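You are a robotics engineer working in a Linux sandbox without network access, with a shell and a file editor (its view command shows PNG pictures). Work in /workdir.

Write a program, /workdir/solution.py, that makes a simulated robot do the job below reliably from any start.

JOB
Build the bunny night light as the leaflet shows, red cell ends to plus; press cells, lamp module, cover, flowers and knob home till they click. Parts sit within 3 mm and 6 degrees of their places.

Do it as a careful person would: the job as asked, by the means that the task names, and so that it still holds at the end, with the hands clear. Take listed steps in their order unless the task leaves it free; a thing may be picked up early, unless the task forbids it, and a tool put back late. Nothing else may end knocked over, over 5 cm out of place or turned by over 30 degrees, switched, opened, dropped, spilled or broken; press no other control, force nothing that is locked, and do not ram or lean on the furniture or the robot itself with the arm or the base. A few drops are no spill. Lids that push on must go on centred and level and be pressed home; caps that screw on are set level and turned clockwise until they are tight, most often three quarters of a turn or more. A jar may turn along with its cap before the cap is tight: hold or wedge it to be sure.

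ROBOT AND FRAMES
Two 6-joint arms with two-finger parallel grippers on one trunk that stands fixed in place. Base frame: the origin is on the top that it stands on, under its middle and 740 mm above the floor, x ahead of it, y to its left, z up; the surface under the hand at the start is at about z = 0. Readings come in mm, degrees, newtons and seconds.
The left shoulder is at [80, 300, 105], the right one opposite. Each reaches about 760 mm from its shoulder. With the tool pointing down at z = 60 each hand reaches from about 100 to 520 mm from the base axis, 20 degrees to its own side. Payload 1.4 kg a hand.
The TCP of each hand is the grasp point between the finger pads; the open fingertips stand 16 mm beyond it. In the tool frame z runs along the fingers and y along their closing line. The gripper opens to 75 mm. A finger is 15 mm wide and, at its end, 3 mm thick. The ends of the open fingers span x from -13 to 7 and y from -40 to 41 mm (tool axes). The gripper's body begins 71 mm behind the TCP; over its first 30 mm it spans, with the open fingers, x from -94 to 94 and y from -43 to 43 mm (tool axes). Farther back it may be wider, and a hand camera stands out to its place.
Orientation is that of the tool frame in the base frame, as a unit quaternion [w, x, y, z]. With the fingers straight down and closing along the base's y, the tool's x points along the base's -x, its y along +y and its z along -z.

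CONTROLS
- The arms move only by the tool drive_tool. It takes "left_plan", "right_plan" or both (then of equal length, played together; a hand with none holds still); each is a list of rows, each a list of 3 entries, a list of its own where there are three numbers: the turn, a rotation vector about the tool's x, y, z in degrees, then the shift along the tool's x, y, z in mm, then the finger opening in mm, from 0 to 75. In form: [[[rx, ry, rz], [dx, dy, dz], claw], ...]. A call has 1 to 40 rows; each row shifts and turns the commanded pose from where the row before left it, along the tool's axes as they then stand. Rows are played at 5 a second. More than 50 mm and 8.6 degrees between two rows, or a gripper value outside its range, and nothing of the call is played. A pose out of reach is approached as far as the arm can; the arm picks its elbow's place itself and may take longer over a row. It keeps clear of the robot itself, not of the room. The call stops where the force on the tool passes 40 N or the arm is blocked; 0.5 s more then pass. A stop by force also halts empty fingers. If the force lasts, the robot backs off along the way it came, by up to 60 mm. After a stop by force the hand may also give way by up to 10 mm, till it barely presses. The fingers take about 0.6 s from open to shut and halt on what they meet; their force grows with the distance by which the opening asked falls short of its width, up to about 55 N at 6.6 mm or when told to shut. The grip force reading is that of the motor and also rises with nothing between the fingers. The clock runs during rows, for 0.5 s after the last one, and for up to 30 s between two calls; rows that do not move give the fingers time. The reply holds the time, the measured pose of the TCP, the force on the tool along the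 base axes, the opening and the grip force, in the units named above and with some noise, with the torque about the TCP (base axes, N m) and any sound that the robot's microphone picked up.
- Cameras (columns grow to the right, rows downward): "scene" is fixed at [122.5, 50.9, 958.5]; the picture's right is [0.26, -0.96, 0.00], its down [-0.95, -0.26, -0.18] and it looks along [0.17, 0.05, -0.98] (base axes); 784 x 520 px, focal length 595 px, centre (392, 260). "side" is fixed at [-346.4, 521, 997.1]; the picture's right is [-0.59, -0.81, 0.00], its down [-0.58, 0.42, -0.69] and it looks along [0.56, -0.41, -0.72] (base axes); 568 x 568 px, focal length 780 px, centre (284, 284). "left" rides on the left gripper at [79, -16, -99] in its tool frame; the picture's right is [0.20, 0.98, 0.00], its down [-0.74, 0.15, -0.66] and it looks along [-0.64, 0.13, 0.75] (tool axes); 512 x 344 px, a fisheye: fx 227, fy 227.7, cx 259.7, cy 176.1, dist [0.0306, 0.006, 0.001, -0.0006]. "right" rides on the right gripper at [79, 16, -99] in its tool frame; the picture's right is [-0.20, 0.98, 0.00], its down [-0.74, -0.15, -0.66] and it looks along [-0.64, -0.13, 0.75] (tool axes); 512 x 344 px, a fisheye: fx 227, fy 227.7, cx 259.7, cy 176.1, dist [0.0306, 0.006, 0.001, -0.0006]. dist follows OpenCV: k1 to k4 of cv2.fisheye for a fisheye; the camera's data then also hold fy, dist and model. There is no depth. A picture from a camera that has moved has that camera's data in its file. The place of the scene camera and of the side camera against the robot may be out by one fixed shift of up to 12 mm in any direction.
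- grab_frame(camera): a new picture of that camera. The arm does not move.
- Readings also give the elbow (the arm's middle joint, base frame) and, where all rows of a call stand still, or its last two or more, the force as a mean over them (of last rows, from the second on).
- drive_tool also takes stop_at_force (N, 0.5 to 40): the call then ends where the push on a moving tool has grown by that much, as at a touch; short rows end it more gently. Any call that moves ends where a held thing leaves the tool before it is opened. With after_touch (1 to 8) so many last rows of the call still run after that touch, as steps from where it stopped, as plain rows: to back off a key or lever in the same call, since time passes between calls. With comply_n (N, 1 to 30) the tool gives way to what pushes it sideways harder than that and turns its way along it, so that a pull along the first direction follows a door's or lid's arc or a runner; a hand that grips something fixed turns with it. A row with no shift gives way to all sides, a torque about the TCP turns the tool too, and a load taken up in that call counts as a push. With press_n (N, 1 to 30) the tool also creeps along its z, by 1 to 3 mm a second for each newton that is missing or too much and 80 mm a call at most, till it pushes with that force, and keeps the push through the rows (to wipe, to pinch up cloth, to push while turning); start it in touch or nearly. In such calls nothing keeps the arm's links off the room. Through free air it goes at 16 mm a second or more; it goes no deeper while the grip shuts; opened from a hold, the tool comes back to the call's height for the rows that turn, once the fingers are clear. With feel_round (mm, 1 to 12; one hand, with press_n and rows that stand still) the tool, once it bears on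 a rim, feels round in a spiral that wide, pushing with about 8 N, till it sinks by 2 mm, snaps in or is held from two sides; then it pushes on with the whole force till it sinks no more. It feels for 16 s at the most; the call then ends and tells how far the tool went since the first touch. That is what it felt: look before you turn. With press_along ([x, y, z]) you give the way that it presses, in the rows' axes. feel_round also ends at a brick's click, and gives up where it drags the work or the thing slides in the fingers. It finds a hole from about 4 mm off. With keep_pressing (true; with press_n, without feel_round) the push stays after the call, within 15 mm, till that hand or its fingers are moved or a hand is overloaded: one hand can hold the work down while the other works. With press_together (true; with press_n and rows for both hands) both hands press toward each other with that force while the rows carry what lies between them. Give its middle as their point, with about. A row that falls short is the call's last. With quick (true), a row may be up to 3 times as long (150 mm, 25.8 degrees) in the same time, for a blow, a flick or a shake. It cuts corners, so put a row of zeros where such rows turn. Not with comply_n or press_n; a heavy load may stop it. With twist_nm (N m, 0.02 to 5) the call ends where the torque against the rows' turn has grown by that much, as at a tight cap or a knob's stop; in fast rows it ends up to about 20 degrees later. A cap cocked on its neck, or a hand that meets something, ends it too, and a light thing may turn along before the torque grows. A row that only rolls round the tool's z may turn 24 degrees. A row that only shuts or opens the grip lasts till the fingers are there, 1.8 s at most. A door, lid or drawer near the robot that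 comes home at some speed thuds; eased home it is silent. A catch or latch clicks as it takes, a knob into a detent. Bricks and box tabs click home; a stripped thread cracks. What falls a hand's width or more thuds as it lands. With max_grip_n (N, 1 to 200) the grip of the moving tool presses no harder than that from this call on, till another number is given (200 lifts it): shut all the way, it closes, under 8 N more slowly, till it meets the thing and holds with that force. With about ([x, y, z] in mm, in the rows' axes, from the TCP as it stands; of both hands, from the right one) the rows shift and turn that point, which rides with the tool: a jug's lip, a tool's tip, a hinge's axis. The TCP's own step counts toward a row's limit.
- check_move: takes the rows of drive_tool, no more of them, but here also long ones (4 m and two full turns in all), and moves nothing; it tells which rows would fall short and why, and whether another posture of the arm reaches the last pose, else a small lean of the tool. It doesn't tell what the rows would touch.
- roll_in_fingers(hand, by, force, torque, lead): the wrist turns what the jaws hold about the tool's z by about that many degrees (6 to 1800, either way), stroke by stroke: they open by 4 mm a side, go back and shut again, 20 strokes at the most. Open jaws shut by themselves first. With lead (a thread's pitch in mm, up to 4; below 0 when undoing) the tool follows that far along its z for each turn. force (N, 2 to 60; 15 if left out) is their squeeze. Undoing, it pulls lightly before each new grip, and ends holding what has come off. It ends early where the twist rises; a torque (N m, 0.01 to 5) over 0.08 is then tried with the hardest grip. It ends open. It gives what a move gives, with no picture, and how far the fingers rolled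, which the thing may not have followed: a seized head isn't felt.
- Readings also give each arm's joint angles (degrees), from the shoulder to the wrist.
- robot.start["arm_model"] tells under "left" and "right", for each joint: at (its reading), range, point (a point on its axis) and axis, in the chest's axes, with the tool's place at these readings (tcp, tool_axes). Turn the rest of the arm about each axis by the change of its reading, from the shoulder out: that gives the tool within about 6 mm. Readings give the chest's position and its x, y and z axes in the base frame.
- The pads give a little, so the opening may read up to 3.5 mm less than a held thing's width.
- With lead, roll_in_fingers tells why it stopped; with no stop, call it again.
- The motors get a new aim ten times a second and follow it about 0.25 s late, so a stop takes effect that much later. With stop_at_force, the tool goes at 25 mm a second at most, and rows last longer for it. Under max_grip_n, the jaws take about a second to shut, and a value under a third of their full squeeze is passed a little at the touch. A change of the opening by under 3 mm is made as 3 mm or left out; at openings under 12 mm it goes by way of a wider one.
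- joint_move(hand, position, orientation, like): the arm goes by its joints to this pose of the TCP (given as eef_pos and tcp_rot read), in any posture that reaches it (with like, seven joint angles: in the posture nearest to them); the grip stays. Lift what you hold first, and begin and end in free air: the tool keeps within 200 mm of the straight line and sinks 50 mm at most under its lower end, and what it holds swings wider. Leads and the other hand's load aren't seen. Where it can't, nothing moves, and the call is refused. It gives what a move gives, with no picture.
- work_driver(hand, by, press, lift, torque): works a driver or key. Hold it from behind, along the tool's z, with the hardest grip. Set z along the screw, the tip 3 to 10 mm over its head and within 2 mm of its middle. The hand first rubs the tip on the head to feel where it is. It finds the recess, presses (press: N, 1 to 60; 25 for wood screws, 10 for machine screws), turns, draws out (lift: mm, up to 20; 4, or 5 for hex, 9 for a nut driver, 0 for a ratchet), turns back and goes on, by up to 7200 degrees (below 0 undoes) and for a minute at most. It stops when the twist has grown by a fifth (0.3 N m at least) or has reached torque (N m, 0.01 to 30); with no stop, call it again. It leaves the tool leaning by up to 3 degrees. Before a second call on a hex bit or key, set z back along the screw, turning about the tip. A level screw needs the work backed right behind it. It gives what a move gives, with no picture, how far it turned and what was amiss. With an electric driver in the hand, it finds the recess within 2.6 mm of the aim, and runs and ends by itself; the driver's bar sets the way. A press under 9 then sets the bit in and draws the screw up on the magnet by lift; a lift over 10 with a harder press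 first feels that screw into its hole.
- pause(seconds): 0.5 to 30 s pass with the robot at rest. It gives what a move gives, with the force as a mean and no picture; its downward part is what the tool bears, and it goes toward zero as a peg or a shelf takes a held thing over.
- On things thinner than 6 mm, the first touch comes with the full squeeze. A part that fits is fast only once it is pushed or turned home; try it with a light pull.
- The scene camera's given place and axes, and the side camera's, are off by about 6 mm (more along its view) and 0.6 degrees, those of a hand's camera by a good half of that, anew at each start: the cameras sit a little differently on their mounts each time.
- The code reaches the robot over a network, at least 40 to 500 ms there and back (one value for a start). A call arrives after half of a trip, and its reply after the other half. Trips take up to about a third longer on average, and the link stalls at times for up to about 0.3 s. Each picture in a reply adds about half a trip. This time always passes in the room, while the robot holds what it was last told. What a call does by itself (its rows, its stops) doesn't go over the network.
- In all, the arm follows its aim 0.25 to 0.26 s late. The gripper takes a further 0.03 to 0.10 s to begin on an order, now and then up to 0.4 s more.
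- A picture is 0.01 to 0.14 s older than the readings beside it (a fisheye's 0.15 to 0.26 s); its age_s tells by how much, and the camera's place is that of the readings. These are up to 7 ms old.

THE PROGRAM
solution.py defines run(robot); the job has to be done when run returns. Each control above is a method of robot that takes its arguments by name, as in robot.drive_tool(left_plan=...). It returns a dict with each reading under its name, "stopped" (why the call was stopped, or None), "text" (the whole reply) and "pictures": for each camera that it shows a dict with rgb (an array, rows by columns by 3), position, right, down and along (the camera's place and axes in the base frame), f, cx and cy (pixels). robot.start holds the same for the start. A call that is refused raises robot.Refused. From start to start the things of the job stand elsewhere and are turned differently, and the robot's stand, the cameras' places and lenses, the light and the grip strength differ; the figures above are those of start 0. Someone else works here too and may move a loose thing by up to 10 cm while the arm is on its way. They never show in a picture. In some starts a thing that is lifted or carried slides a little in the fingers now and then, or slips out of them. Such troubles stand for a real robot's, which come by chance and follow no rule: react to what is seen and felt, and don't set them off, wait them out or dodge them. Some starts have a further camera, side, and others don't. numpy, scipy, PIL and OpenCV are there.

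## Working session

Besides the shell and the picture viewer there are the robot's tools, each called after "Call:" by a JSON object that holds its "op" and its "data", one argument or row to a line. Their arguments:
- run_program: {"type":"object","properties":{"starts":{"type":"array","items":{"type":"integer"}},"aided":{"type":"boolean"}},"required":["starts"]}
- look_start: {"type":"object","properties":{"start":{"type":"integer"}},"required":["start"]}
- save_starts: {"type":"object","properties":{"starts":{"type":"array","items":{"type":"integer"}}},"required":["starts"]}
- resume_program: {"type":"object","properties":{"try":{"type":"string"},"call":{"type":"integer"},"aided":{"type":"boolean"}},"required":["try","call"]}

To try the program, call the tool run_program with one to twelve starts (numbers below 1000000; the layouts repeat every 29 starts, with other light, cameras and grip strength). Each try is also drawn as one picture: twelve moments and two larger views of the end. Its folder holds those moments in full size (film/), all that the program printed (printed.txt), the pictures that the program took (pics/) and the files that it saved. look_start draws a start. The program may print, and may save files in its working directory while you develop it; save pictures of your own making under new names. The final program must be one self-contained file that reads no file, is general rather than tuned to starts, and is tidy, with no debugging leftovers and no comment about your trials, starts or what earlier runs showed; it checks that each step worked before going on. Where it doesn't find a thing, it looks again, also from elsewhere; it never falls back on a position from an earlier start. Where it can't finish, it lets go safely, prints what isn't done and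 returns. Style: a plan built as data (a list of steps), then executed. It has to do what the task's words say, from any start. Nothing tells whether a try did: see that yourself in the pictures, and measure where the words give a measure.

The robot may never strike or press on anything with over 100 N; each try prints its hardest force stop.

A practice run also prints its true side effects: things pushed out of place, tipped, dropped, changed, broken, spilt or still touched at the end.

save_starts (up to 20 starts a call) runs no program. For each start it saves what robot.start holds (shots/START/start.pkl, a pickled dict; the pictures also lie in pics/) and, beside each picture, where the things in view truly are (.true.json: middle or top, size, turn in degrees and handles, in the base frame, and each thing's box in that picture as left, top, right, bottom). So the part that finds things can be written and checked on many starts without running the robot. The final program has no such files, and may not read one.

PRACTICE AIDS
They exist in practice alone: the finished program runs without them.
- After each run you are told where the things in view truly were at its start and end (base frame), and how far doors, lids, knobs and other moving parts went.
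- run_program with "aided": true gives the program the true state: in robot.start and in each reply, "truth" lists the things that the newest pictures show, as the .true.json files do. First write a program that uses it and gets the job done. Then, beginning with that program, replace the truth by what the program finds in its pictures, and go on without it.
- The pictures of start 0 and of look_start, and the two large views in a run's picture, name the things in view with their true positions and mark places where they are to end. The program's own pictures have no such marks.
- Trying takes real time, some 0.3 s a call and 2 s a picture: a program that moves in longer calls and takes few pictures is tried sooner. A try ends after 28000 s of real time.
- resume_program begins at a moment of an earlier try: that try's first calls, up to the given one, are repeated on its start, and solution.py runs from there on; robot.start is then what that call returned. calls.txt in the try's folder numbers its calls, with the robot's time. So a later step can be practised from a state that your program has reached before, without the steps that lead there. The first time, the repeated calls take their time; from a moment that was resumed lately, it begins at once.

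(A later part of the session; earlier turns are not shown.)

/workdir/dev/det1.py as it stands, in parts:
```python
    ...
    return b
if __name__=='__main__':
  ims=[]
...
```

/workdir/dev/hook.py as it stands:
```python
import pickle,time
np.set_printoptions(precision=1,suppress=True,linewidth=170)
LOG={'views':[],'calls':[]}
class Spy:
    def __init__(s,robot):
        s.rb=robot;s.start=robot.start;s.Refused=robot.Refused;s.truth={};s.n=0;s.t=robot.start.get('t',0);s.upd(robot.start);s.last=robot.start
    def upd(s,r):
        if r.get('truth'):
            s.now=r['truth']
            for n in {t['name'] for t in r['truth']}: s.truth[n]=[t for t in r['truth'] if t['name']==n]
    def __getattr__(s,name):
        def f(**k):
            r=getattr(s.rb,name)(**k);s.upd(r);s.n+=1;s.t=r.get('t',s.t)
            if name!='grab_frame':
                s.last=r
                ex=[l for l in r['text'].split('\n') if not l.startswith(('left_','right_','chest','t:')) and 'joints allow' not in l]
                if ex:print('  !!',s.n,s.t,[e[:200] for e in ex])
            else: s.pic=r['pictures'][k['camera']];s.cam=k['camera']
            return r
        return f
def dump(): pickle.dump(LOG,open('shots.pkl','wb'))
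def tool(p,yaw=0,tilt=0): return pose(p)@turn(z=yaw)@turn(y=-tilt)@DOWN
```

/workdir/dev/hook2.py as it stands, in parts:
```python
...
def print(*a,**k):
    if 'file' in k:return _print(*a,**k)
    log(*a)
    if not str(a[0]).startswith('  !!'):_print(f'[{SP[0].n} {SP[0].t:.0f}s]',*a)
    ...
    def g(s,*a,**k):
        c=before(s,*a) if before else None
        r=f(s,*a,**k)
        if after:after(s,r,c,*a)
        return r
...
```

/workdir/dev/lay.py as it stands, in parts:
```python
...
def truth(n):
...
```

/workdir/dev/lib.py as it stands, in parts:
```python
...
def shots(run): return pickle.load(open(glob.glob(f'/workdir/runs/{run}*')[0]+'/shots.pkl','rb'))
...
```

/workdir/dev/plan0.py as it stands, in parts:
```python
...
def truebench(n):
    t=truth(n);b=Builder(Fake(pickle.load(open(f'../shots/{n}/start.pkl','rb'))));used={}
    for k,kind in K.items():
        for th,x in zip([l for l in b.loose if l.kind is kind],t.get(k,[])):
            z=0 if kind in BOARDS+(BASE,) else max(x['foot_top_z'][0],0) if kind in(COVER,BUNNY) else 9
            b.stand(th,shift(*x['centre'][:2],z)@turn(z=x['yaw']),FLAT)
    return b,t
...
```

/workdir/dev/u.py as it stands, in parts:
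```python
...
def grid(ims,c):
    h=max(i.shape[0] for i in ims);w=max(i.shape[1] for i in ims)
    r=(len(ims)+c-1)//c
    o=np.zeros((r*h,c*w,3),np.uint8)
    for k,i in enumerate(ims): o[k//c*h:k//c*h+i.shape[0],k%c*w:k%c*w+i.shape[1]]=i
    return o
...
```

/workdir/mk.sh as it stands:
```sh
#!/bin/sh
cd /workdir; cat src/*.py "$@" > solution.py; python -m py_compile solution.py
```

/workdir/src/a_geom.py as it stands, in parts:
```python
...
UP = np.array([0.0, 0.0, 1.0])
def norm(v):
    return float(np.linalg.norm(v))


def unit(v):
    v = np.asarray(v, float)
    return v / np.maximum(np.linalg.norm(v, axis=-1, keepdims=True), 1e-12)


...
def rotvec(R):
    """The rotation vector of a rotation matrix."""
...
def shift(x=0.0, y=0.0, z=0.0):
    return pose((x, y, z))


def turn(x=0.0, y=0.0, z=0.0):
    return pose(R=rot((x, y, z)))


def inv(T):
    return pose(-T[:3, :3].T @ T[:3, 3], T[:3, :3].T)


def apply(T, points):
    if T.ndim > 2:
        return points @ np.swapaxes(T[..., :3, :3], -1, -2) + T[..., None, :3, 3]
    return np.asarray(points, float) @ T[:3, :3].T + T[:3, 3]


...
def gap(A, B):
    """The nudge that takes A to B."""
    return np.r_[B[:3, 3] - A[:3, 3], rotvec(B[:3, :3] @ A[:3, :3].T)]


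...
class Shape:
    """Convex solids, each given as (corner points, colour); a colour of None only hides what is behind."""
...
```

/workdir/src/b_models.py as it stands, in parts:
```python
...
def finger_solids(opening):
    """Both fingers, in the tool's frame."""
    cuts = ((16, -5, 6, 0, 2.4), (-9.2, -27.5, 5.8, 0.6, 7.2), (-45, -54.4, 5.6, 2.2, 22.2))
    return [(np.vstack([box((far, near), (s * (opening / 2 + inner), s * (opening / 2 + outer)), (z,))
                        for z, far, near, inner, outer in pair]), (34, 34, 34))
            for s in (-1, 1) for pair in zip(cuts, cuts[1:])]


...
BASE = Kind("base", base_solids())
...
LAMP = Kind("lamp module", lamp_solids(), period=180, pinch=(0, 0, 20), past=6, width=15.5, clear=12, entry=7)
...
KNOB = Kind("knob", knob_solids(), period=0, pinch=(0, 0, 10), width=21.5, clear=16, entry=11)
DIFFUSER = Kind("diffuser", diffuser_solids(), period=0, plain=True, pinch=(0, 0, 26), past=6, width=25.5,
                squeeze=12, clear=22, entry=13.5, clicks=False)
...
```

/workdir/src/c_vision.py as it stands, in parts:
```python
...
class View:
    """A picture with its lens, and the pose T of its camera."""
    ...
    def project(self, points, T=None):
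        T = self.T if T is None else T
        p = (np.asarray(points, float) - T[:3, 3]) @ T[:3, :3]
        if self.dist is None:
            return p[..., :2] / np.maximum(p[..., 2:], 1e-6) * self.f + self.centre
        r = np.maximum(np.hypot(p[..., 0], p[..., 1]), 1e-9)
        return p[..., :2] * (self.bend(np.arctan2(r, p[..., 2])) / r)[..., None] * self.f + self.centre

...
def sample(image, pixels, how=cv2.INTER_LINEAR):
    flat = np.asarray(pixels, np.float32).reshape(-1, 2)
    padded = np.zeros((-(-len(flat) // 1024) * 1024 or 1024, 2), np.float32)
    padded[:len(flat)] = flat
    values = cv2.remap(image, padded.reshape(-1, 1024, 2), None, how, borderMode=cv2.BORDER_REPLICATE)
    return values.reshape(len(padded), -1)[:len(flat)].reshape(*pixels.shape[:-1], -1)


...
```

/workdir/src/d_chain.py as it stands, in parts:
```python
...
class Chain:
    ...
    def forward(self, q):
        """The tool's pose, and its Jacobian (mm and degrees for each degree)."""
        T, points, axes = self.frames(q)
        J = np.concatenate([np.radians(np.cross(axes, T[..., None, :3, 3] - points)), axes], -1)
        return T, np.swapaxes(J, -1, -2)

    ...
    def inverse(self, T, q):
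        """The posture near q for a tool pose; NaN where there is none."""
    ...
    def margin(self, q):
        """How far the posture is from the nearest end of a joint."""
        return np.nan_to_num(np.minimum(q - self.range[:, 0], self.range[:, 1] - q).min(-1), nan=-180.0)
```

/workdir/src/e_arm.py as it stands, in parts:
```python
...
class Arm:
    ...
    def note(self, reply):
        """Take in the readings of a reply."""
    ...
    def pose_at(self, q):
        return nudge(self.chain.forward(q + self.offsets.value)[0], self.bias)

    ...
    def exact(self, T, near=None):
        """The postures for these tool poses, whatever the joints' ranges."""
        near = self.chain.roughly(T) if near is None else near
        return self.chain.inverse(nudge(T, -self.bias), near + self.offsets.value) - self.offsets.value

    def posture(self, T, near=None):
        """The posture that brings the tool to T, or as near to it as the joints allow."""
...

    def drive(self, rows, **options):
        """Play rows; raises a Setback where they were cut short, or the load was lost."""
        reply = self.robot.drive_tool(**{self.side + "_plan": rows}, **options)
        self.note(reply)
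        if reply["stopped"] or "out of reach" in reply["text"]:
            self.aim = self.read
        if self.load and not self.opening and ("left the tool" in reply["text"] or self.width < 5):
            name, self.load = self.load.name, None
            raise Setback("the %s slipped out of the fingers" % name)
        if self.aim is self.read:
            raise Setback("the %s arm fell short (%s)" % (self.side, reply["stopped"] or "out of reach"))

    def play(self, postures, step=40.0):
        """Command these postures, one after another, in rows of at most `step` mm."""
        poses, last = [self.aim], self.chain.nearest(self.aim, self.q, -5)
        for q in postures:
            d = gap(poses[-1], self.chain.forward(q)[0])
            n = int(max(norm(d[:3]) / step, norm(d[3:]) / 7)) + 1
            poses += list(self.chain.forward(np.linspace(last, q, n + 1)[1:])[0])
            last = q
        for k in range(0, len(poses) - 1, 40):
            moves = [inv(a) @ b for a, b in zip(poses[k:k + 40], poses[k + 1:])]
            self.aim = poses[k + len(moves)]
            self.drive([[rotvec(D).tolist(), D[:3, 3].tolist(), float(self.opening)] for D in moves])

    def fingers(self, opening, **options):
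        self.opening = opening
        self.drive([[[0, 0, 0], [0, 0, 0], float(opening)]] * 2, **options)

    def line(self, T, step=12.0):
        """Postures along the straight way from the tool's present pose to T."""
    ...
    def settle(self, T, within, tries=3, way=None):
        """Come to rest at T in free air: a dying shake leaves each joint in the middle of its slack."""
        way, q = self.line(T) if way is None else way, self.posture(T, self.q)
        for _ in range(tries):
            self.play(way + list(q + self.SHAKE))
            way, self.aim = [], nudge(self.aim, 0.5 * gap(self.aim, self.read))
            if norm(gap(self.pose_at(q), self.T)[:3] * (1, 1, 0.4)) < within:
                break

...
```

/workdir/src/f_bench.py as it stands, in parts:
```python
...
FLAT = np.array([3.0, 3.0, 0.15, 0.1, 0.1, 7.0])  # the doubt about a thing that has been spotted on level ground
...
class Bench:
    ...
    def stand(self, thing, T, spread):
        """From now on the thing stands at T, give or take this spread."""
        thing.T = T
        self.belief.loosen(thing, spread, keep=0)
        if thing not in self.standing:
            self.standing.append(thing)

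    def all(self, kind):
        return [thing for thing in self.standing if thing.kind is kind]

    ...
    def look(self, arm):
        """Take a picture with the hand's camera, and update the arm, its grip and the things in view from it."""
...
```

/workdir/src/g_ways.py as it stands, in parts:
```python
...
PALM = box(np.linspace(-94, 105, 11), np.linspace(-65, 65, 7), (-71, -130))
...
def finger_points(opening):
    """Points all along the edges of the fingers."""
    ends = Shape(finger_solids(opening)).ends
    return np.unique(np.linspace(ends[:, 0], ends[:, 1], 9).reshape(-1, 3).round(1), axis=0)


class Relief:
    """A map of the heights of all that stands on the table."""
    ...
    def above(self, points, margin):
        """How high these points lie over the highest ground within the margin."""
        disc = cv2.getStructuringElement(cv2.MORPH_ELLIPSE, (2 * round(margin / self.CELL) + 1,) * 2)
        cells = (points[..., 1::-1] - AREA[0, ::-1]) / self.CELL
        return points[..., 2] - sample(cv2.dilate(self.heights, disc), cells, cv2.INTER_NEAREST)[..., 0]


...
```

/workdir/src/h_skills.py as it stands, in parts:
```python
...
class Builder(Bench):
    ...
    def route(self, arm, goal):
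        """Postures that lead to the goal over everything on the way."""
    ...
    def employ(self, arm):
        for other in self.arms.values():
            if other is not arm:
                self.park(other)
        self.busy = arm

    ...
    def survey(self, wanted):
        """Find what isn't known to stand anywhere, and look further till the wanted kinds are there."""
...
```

View /workdir/dev/v.png

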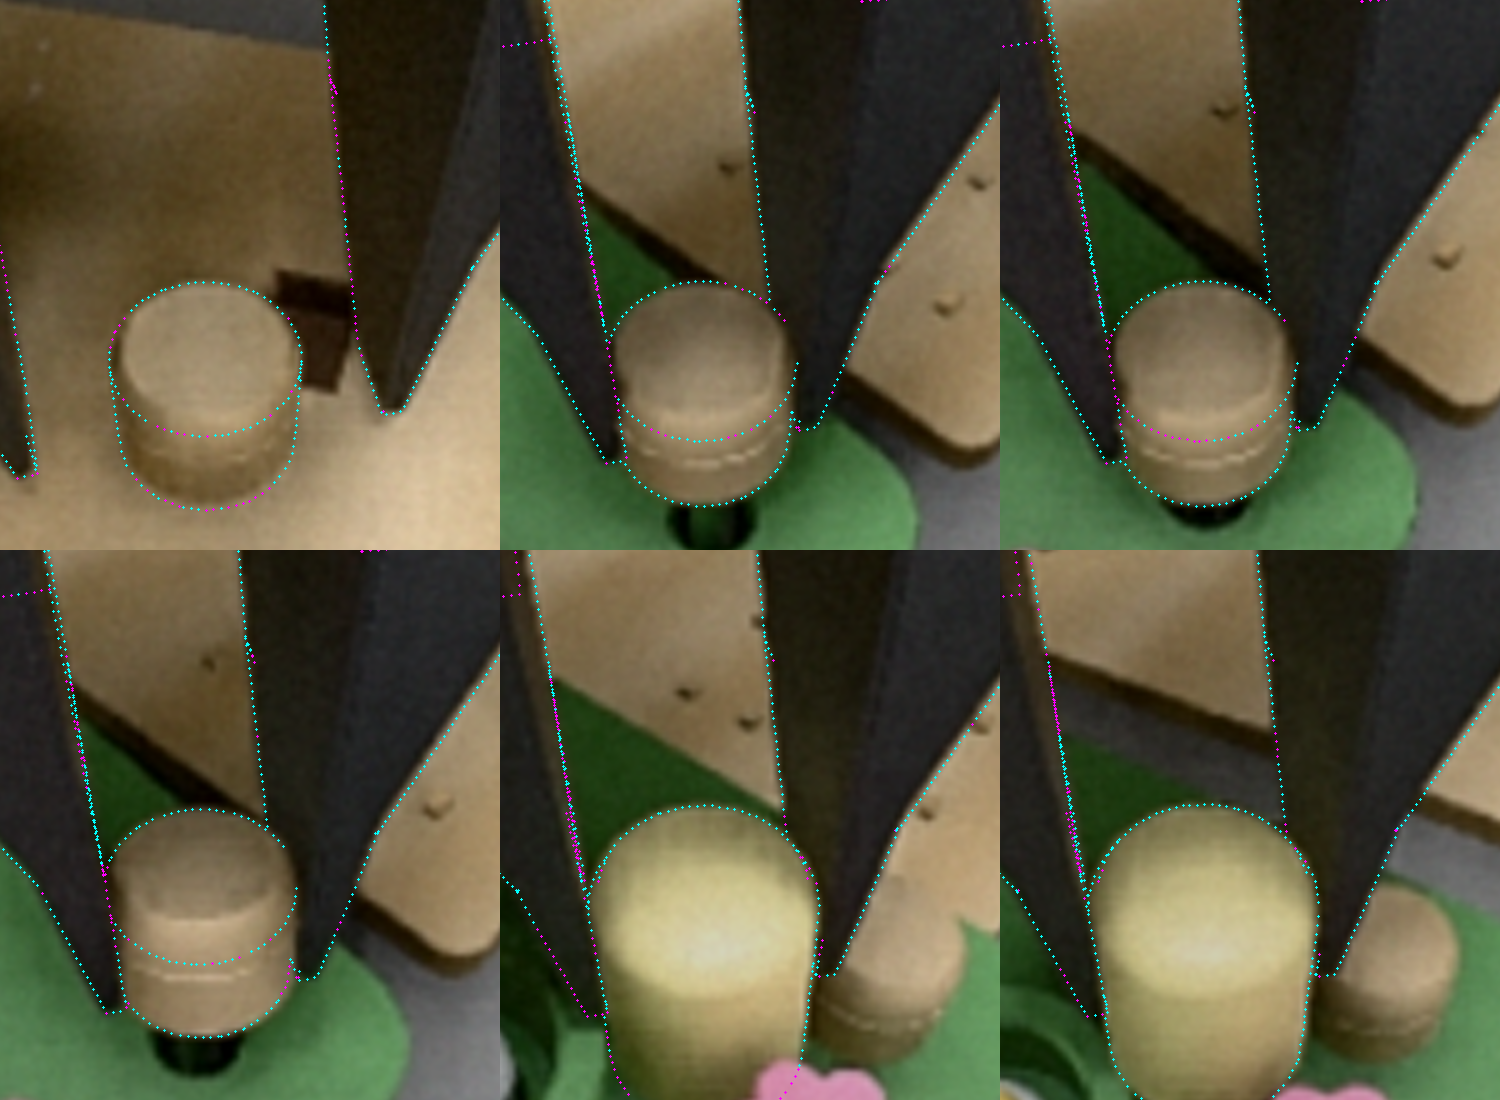

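```bash
cd /workdir/dev && cat > t.py <<'E'
from plan0 import *
b,t=truebench(0);L=shots('014')['views'];a=b.arms['right'];s=L[65]['arms']['right'];a.q=s['q'];a.load=b.all(DIFFUSER)[0];a.grip=L[66]['arms']['right']['grip'];b.standing.remove(a.load)
a.offsets.value=a.chain.inverse(s['T'],a.q)-a.q;a.offsets.value[:3]=0
a.q=a.posture(shift(z=16)@a.T,a.q)
for spin in range(0,360,30):
    T=shift(z=30)@b.base.T@shift(z=46)@turn(z=spin)@inv(a.grip);g=a.posture(T)
    if abs(g[5]-90)<20:
        for q in b.route(a,g):print(q,a.pose_at(q)[:3,3])
E
python t.py; grep -n '^28[3-6] ' ../runs/014_start0/calls.txt
```

```text
[ 7.71 15.36 91.21 75.06 90.1  86.69] [ 383.9  -211.26  108.55]
[15.39 19.31 86.06 76.43 89.98 87.67] [ 385.9  -162.64  108.51]
[23.07 23.07 80.91 77.99 89.86 88.66] [ 379.31 -112.53  108.46]
[30.75 26.62 75.82 79.69 89.75 89.65] [363.83 -62.55 108.41]
[38.43 29.98 70.83 81.49 89.63 90.63] [339.51 -14.4  108.36]
[46.11 33.19 65.21 84.07 89.52 91.62] [306.7   30.26 111.31]
[46.11 33.19 65.21 84.07 89.52 91.62] [306.7   30.26 111.31]
283:283 639.6 s drive_tool
284:284 640.8 s drive_tool
285:285 649.6 s drive_tool
286:286 651.5 s drive_tool
```

```bash
cd /workdir && python - <<'E'
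p='src/e_arm.py';s=open(p).read()
s=s.replace('''            d = gap(poses[-1], self.chain.forward(q)[0])
            n = int(max(norm(d[:3]) / step, norm(d[3:]) / 7)) + 1
            poses += list(self.chain.forward(np.linspace(last, q, n + 1)[1:])[0])
            last = q
        for k in range(0, len(poses) - 1, 40):
            moves = [inv(a) @ b for a, b in zip(poses[k:k + 40], poses[k + 1:])]
            self.aim = poses[k + len(moves)]
            self.drive([[rotvec(D).tolist(), D[:3, 3].tolist(), float(self.opening)] for D in moves])

    def fingers(self, opening, **options):
        self.opening = opening
        self.drive([[[0, 0, 0], [0, 0, 0], float(opening)]] * 2, **options)
''','''            for count in itertools.count(int(np.abs(q - last).max() / 12) + 1):
                way = self.chain.forward(np.linspace(last, q, count + 1))[0]
                if all(norm(d[:3]) < step and norm(d[3:]) < 8 for d in map(gap, way, way[1:])):
                    break
            poses, last = poses + list(way[1:]), q
        for k in range(1, len(poses), 40):
            self.drive(poses[k:k + 40])

    def fingers(self, opening, **options):
        self.opening = opening
        self.drive([self.aim] * 2, **options)
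''')
s=s.replace('''    def drive(self, rows, **options):
        """Play rows; raises a Setback where they were cut short, or the load was lost."""
        reply = self.robot.drive_tool(**{self.side + "_plan": rows}, **options)
        self.note(reply)
        if reply["stopped"] or "out of reach" in reply["text"]:
            self.aim = self.read
''','''    def drive(self, poses, **options):
        """Command these poses as the motors read them; raises a Setback where that is cut short or the load is lost."""
        moves = [inv(a) @ b for a, b in zip([self.aim] + poses, poses)]
        rows = [[rotvec(D).tolist(), D[:3, 3].tolist(), float(self.opening)] for D in moves]
        reply = self.robot.drive_tool(**{self.side + "_plan": rows}, **options)
        self.note(reply)
        self.aim = self.read if reply["stopped"] or "out of reach" in reply["text"] else poses[-1]
''')
s=s.replace('''        way, q = self.line(T) if way is None else way, self.posture(T, self.q)
        for _ in range(tries):''','''        way = way or self.line(T)
        q = self.posture(T, way[-1])
        for _ in range(tries):''')
open(p,'w').write(s)
E
cat > dev/e6.py <<'E'
def viewpoints(b,arm,P,count,dmin,dmax,rng,low=0):
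    R=Relief(b.standing);N=30000
    T=np.array([tool((0,0,0),y,l)@turn(x=r) for y,l,r in zip(rng.uniform(0,360,3000),rng.uniform(-45,60,3000),rng.normal(0,12,3000))])[rng.integers(0,3000,N)]
    u=unit(np.c_[rng.uniform(-.6,.6,N),rng.uniform(-.55,.15,N),np.ones(N)])*rng.uniform(dmin,dmax,N)[:,None]
    T[:,:3,3]=P-np.einsum('nij,nj->ni',T[:,:3,:3],apply(arm.mount,u))
    ok=(R.above(apply(T,finger_points(75.)[::5]),14).min(-1)>12)&(R.above(apply(T,PALM),25).min(-1)>15)&(apply(T,PALM)[...,0].max(-1)<520)
    T=T[ok][:2500];q=arm.exact(T);ok=(arm.chain.margin(q)>8)&(q[:,2]<140);T,q=T[ok],q[ok]
    d=unit((T@arm.mount)[:,:3,3]-P);chosen=[int(d[:,2].argmin())]
    while len(chosen)<count:chosen.append(int((d@d[chosen].T).max(1).argmin()))
    out=[];cur=arm.q
    while chosen:
        i=min(chosen,key=lambda i:np.abs(q[i]-cur).max());chosen.remove(i);out.append(T[i]);cur=q[i]
    return out
def orbit(b,arm,th,count,dmin,dmax,T=None):
    b.employ(arm);arm.opening=75.
    if T is not None:b.stand(th,T,FLAT)
    for T in viewpoints(b,arm,apply(th.T,th.middle),count,dmin,dmax,b.random):
        try:arm.settle(T,10,1,b.route(arm,arm.posture(T)))
        except Setback as e:print(e);continue
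        b.standing.remove(th);b.look(arm);b.standing.append(th);LOG['views'][-1]['tag']=th.name;LOG['views'][-1]['target']=th.T
def _run(robot):
    b=Builder(robot);b.survey([BASE]);L,R=b.arms['left'],b.arms['right'];x=robot.truth['hollow bunny shade'][0];bun=b.loose[-1]
    if x['tilt']>45:
        orbit(b,L,bun,16,100,140,shift(*x['centre'])@turn(z=x['yaw'])@turn(x=90)@shift(z=-38))
    else:
        orbit(b,L,bun,22,105,140)
        for k in (KNOB,DIFFUSER,LAMP):orbit(b,R,b.all(k)[0],6,90,115)
E
./mk.sh dev/hook.py dev/hook2.py dev/e6.py
```

```text
(no output)
```

Call:
{"op": "run_program", "data": {
  "starts": [24,13],
  "aided": true
}}

```text
start 24: the program ran to its end; ended at 225 s after 84 calls; force stops 0; side effects: none; picture: runs/015_start24/film.png
truly, at the start (base frame, mm): night light base middle [280.0, 70.0, 29.0], turned -96.0 degrees; yellow diffuser middle [340.0, -176.0, 27.0], turned -86.0 degrees; hollow bunny shade middle [258.0, 286.0, 47.0], turned -57.0 degrees; battery cell middle [256.0, -80.0, 16.0], turned -87.0 degrees; battery cell middle [301.0, -78.0, 16.0], turned -87.0 degrees; lamp module middle [275.0, -174.0, 25.0], turned -87.0 degrees; green lamp cover middle [375.0, 301.0, 32.0], turned -93.0 degrees; wooden dimmer knob middle [355.0, -110.0, 18.0], turned -87.0 degrees; pink flower peg middle [409.0, -68.0, 16.0], turned -87.0 degrees; pink flower peg middle [411.0, -123.0, 16.0], turned -87.0 degrees; pink flower peg middle [414.0, -178.0, 16.0], turned -87.0 degrees; night light cover board middle [325.0, 304.0, 5.0], turned -93.0 degrees; night light fittings board middle [334.0, -131.0, 6.0], turned -87.0 degrees; night light leaflet middle [611.0, 53.0, 133.0], turned -82.0 degrees
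truly, at the end (base frame, mm): night light base middle [280.0, 70.0, 29.0], turned -96.0 degrees; yellow diffuser middle [353.0, -153.0, 27.0], turned -86.0 degrees; hollow bunny shade middle [258.0, 286.0, 47.0], turned -57.0 degrees; battery cell middle [256.0, -80.0, 16.0], turned -87.0 degrees; battery cell middle [301.0, -78.0, 16.0], turned -87.0 degrees; lamp module middle [275.0, -174.0, 25.0], turned -87.0 degrees; green lamp cover middle [375.0, 301.0, 32.0], turned -93.0 degrees; wooden dimmer knob middle [355.0, -110.0, 18.0], turned -87.0 degrees; pink flower peg middle [409.0, -68.0, 16.0], turned -87.0 degrees; pink flower peg middle [411.0, -123.0, 16.0], turned -87.0 degrees; pink flower peg middle [414.0, -178.0, 16.0], turned -87.0 degrees; night light fittings board middle [334.0, -131.0, 6.0], turned -87.0 degrees; night light cover board middle [325.0, 304.0, 5.0], turned -93.0 degrees; night light leaflet middle [611.0, 53.0, 133.0], turned -82.0 degrees

start 13: the program ran to its end; ended at 106 s after 34 calls; force stops 0; side effects: none; picture: runs/015_start13/film.png
truly, at the start (base frame, mm): night light base middle [308.0, -14.0, 29.0], turned -94.0 degrees; yellow diffuser middle [342.0, -287.0, 27.0], turned -92.0 degrees; hollow bunny shade middle [268.0, 351.0, 19.0], turned 17.0 degrees; battery cell middle [269.0, -183.0, 16.0], turned -93.0 degrees; battery cell middle [314.0, -185.0, 16.0], turned -93.0 degrees; lamp module middle [278.0, -278.0, 25.0], turned -93.0 degrees; green lamp cover middle [288.0, 142.0, 32.0], turned -180.0 degrees; wooden dimmer knob middle [363.0, -223.0, 18.0], turned -93.0 degrees; pink flower peg middle [422.0, -187.0, 16.0], turned -93.0 degrees; pink flower peg middle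 [418.0, -242.0, 16.0], turned -93.0 degrees; pink flower peg middle [415.0, -297.0, 16.0], turned -93.0 degrees; night light fittings board middle [340.0, -242.0, 6.0], turned -93.0 degrees; night light cover board middle [372.0, 187.0, 5.0], turned -87.0 degrees; night light leaflet middle [627.0, -161.0, 133.0], turned -91.0 degrees
truly, at the end (base frame, mm): night light base middle [308.0, -14.0, 29.0], turned -94.0 degrees; yellow diffuser middle [342.0, -287.0, 27.0], turned -92.0 degrees; hollow bunny shade middle [267.0, 352.0, 19.0], turned 9.0 degrees; battery cell middle [269.0, -183.0, 16.0], turned -93.0 degrees; battery cell middle [314.0, -185.0, 16.0], turned -93.0 degrees; lamp module middle [278.0, -278.0, 25.0], turned -93.0 degrees; green lamp cover middle [288.0, 139.0, 31.0], turned -178.0 degrees; wooden dimmer knob middle [363.0, -223.0, 18.0], turned -93.0 degrees; pink flower peg middle [422.0, -187.0, 16.0], turned -93.0 degrees; pink flower peg middle [418.0, -242.0, 16.0], turned -93.0 degrees; pink flower peg middle [415.0, -297.0, 16.0], turned -93.0 degrees; night light cover board middle [372.0, 187.0, 5.0], turned -87.0 degrees; night light fittings board middle [340.0, -242.0, 6.0], turned -93.0 degrees
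[9 38s] the left arm fell short (stopped in row 9 (left hand): the arm was blocked (forearm on something outside); the commanded pose is now the measured one)
[10 45s] the left arm fell short (out of reach)
[11 52s] the left arm fell short (stopped in row 32 (left hand): the arm was blocked (forearm on something outside); the commanded pose is now the measured one)
```

```bash
cd /workdir/dev && cat > bun2.py <<'E'
from det1 import *
def views(run,tag):
    out=[]
    for v in shots(run)['views']:
        if v.get('tag')==tag:
            V=View(v['pic']);V.T=V.prior=v['T'];a=v['arms'][v['cam']];V.screens=[(Shape([(p,None) for p,_ in finger_solids(a['width'])]),inv(a['mount']))];V.target=v['target'];V.things=v['things'];out.append(V)
    return out
def facing(V,P,r,n=260,upv=UP):
    z=unit(P-V.T[:3,3]);x=unit(np.cross(z,upv+1e-3));y=np.cross(z,x);g=np.linspace(-r,r,n);pts=P+g[None,:,None]*x+g[:,None,None]*y
    return np.ascontiguousarray(np.clip(sample(V.rgb,V.project(pts),cv2.INTER_CUBIC),0,255).astype('u1')),pts,(x,y,z)
if __name__=='__main__':
    ims=[]
    for V in views('015_start24','bunny'):
        P=apply(V.target,(0,0,38));im,_,(x,y,z)=facing(V,P,52,250);d=-z@V.target[:3,:3]
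        cv2.putText(im,f'az{np.degrees(np.arctan2(d[1],d[0])):.0f} el{np.degrees(np.arcsin(d[2])):.0f}',(2,12),0,.45,(255,0,0));ims.append(im)
    for V in views('015_start13','bunny'):ims.append(facing(V,apply(V.target,(0,0,38)),55,250)[0])
    sv(grid(ims,7))
E
python bun2.py
```

```text
(no output)
```

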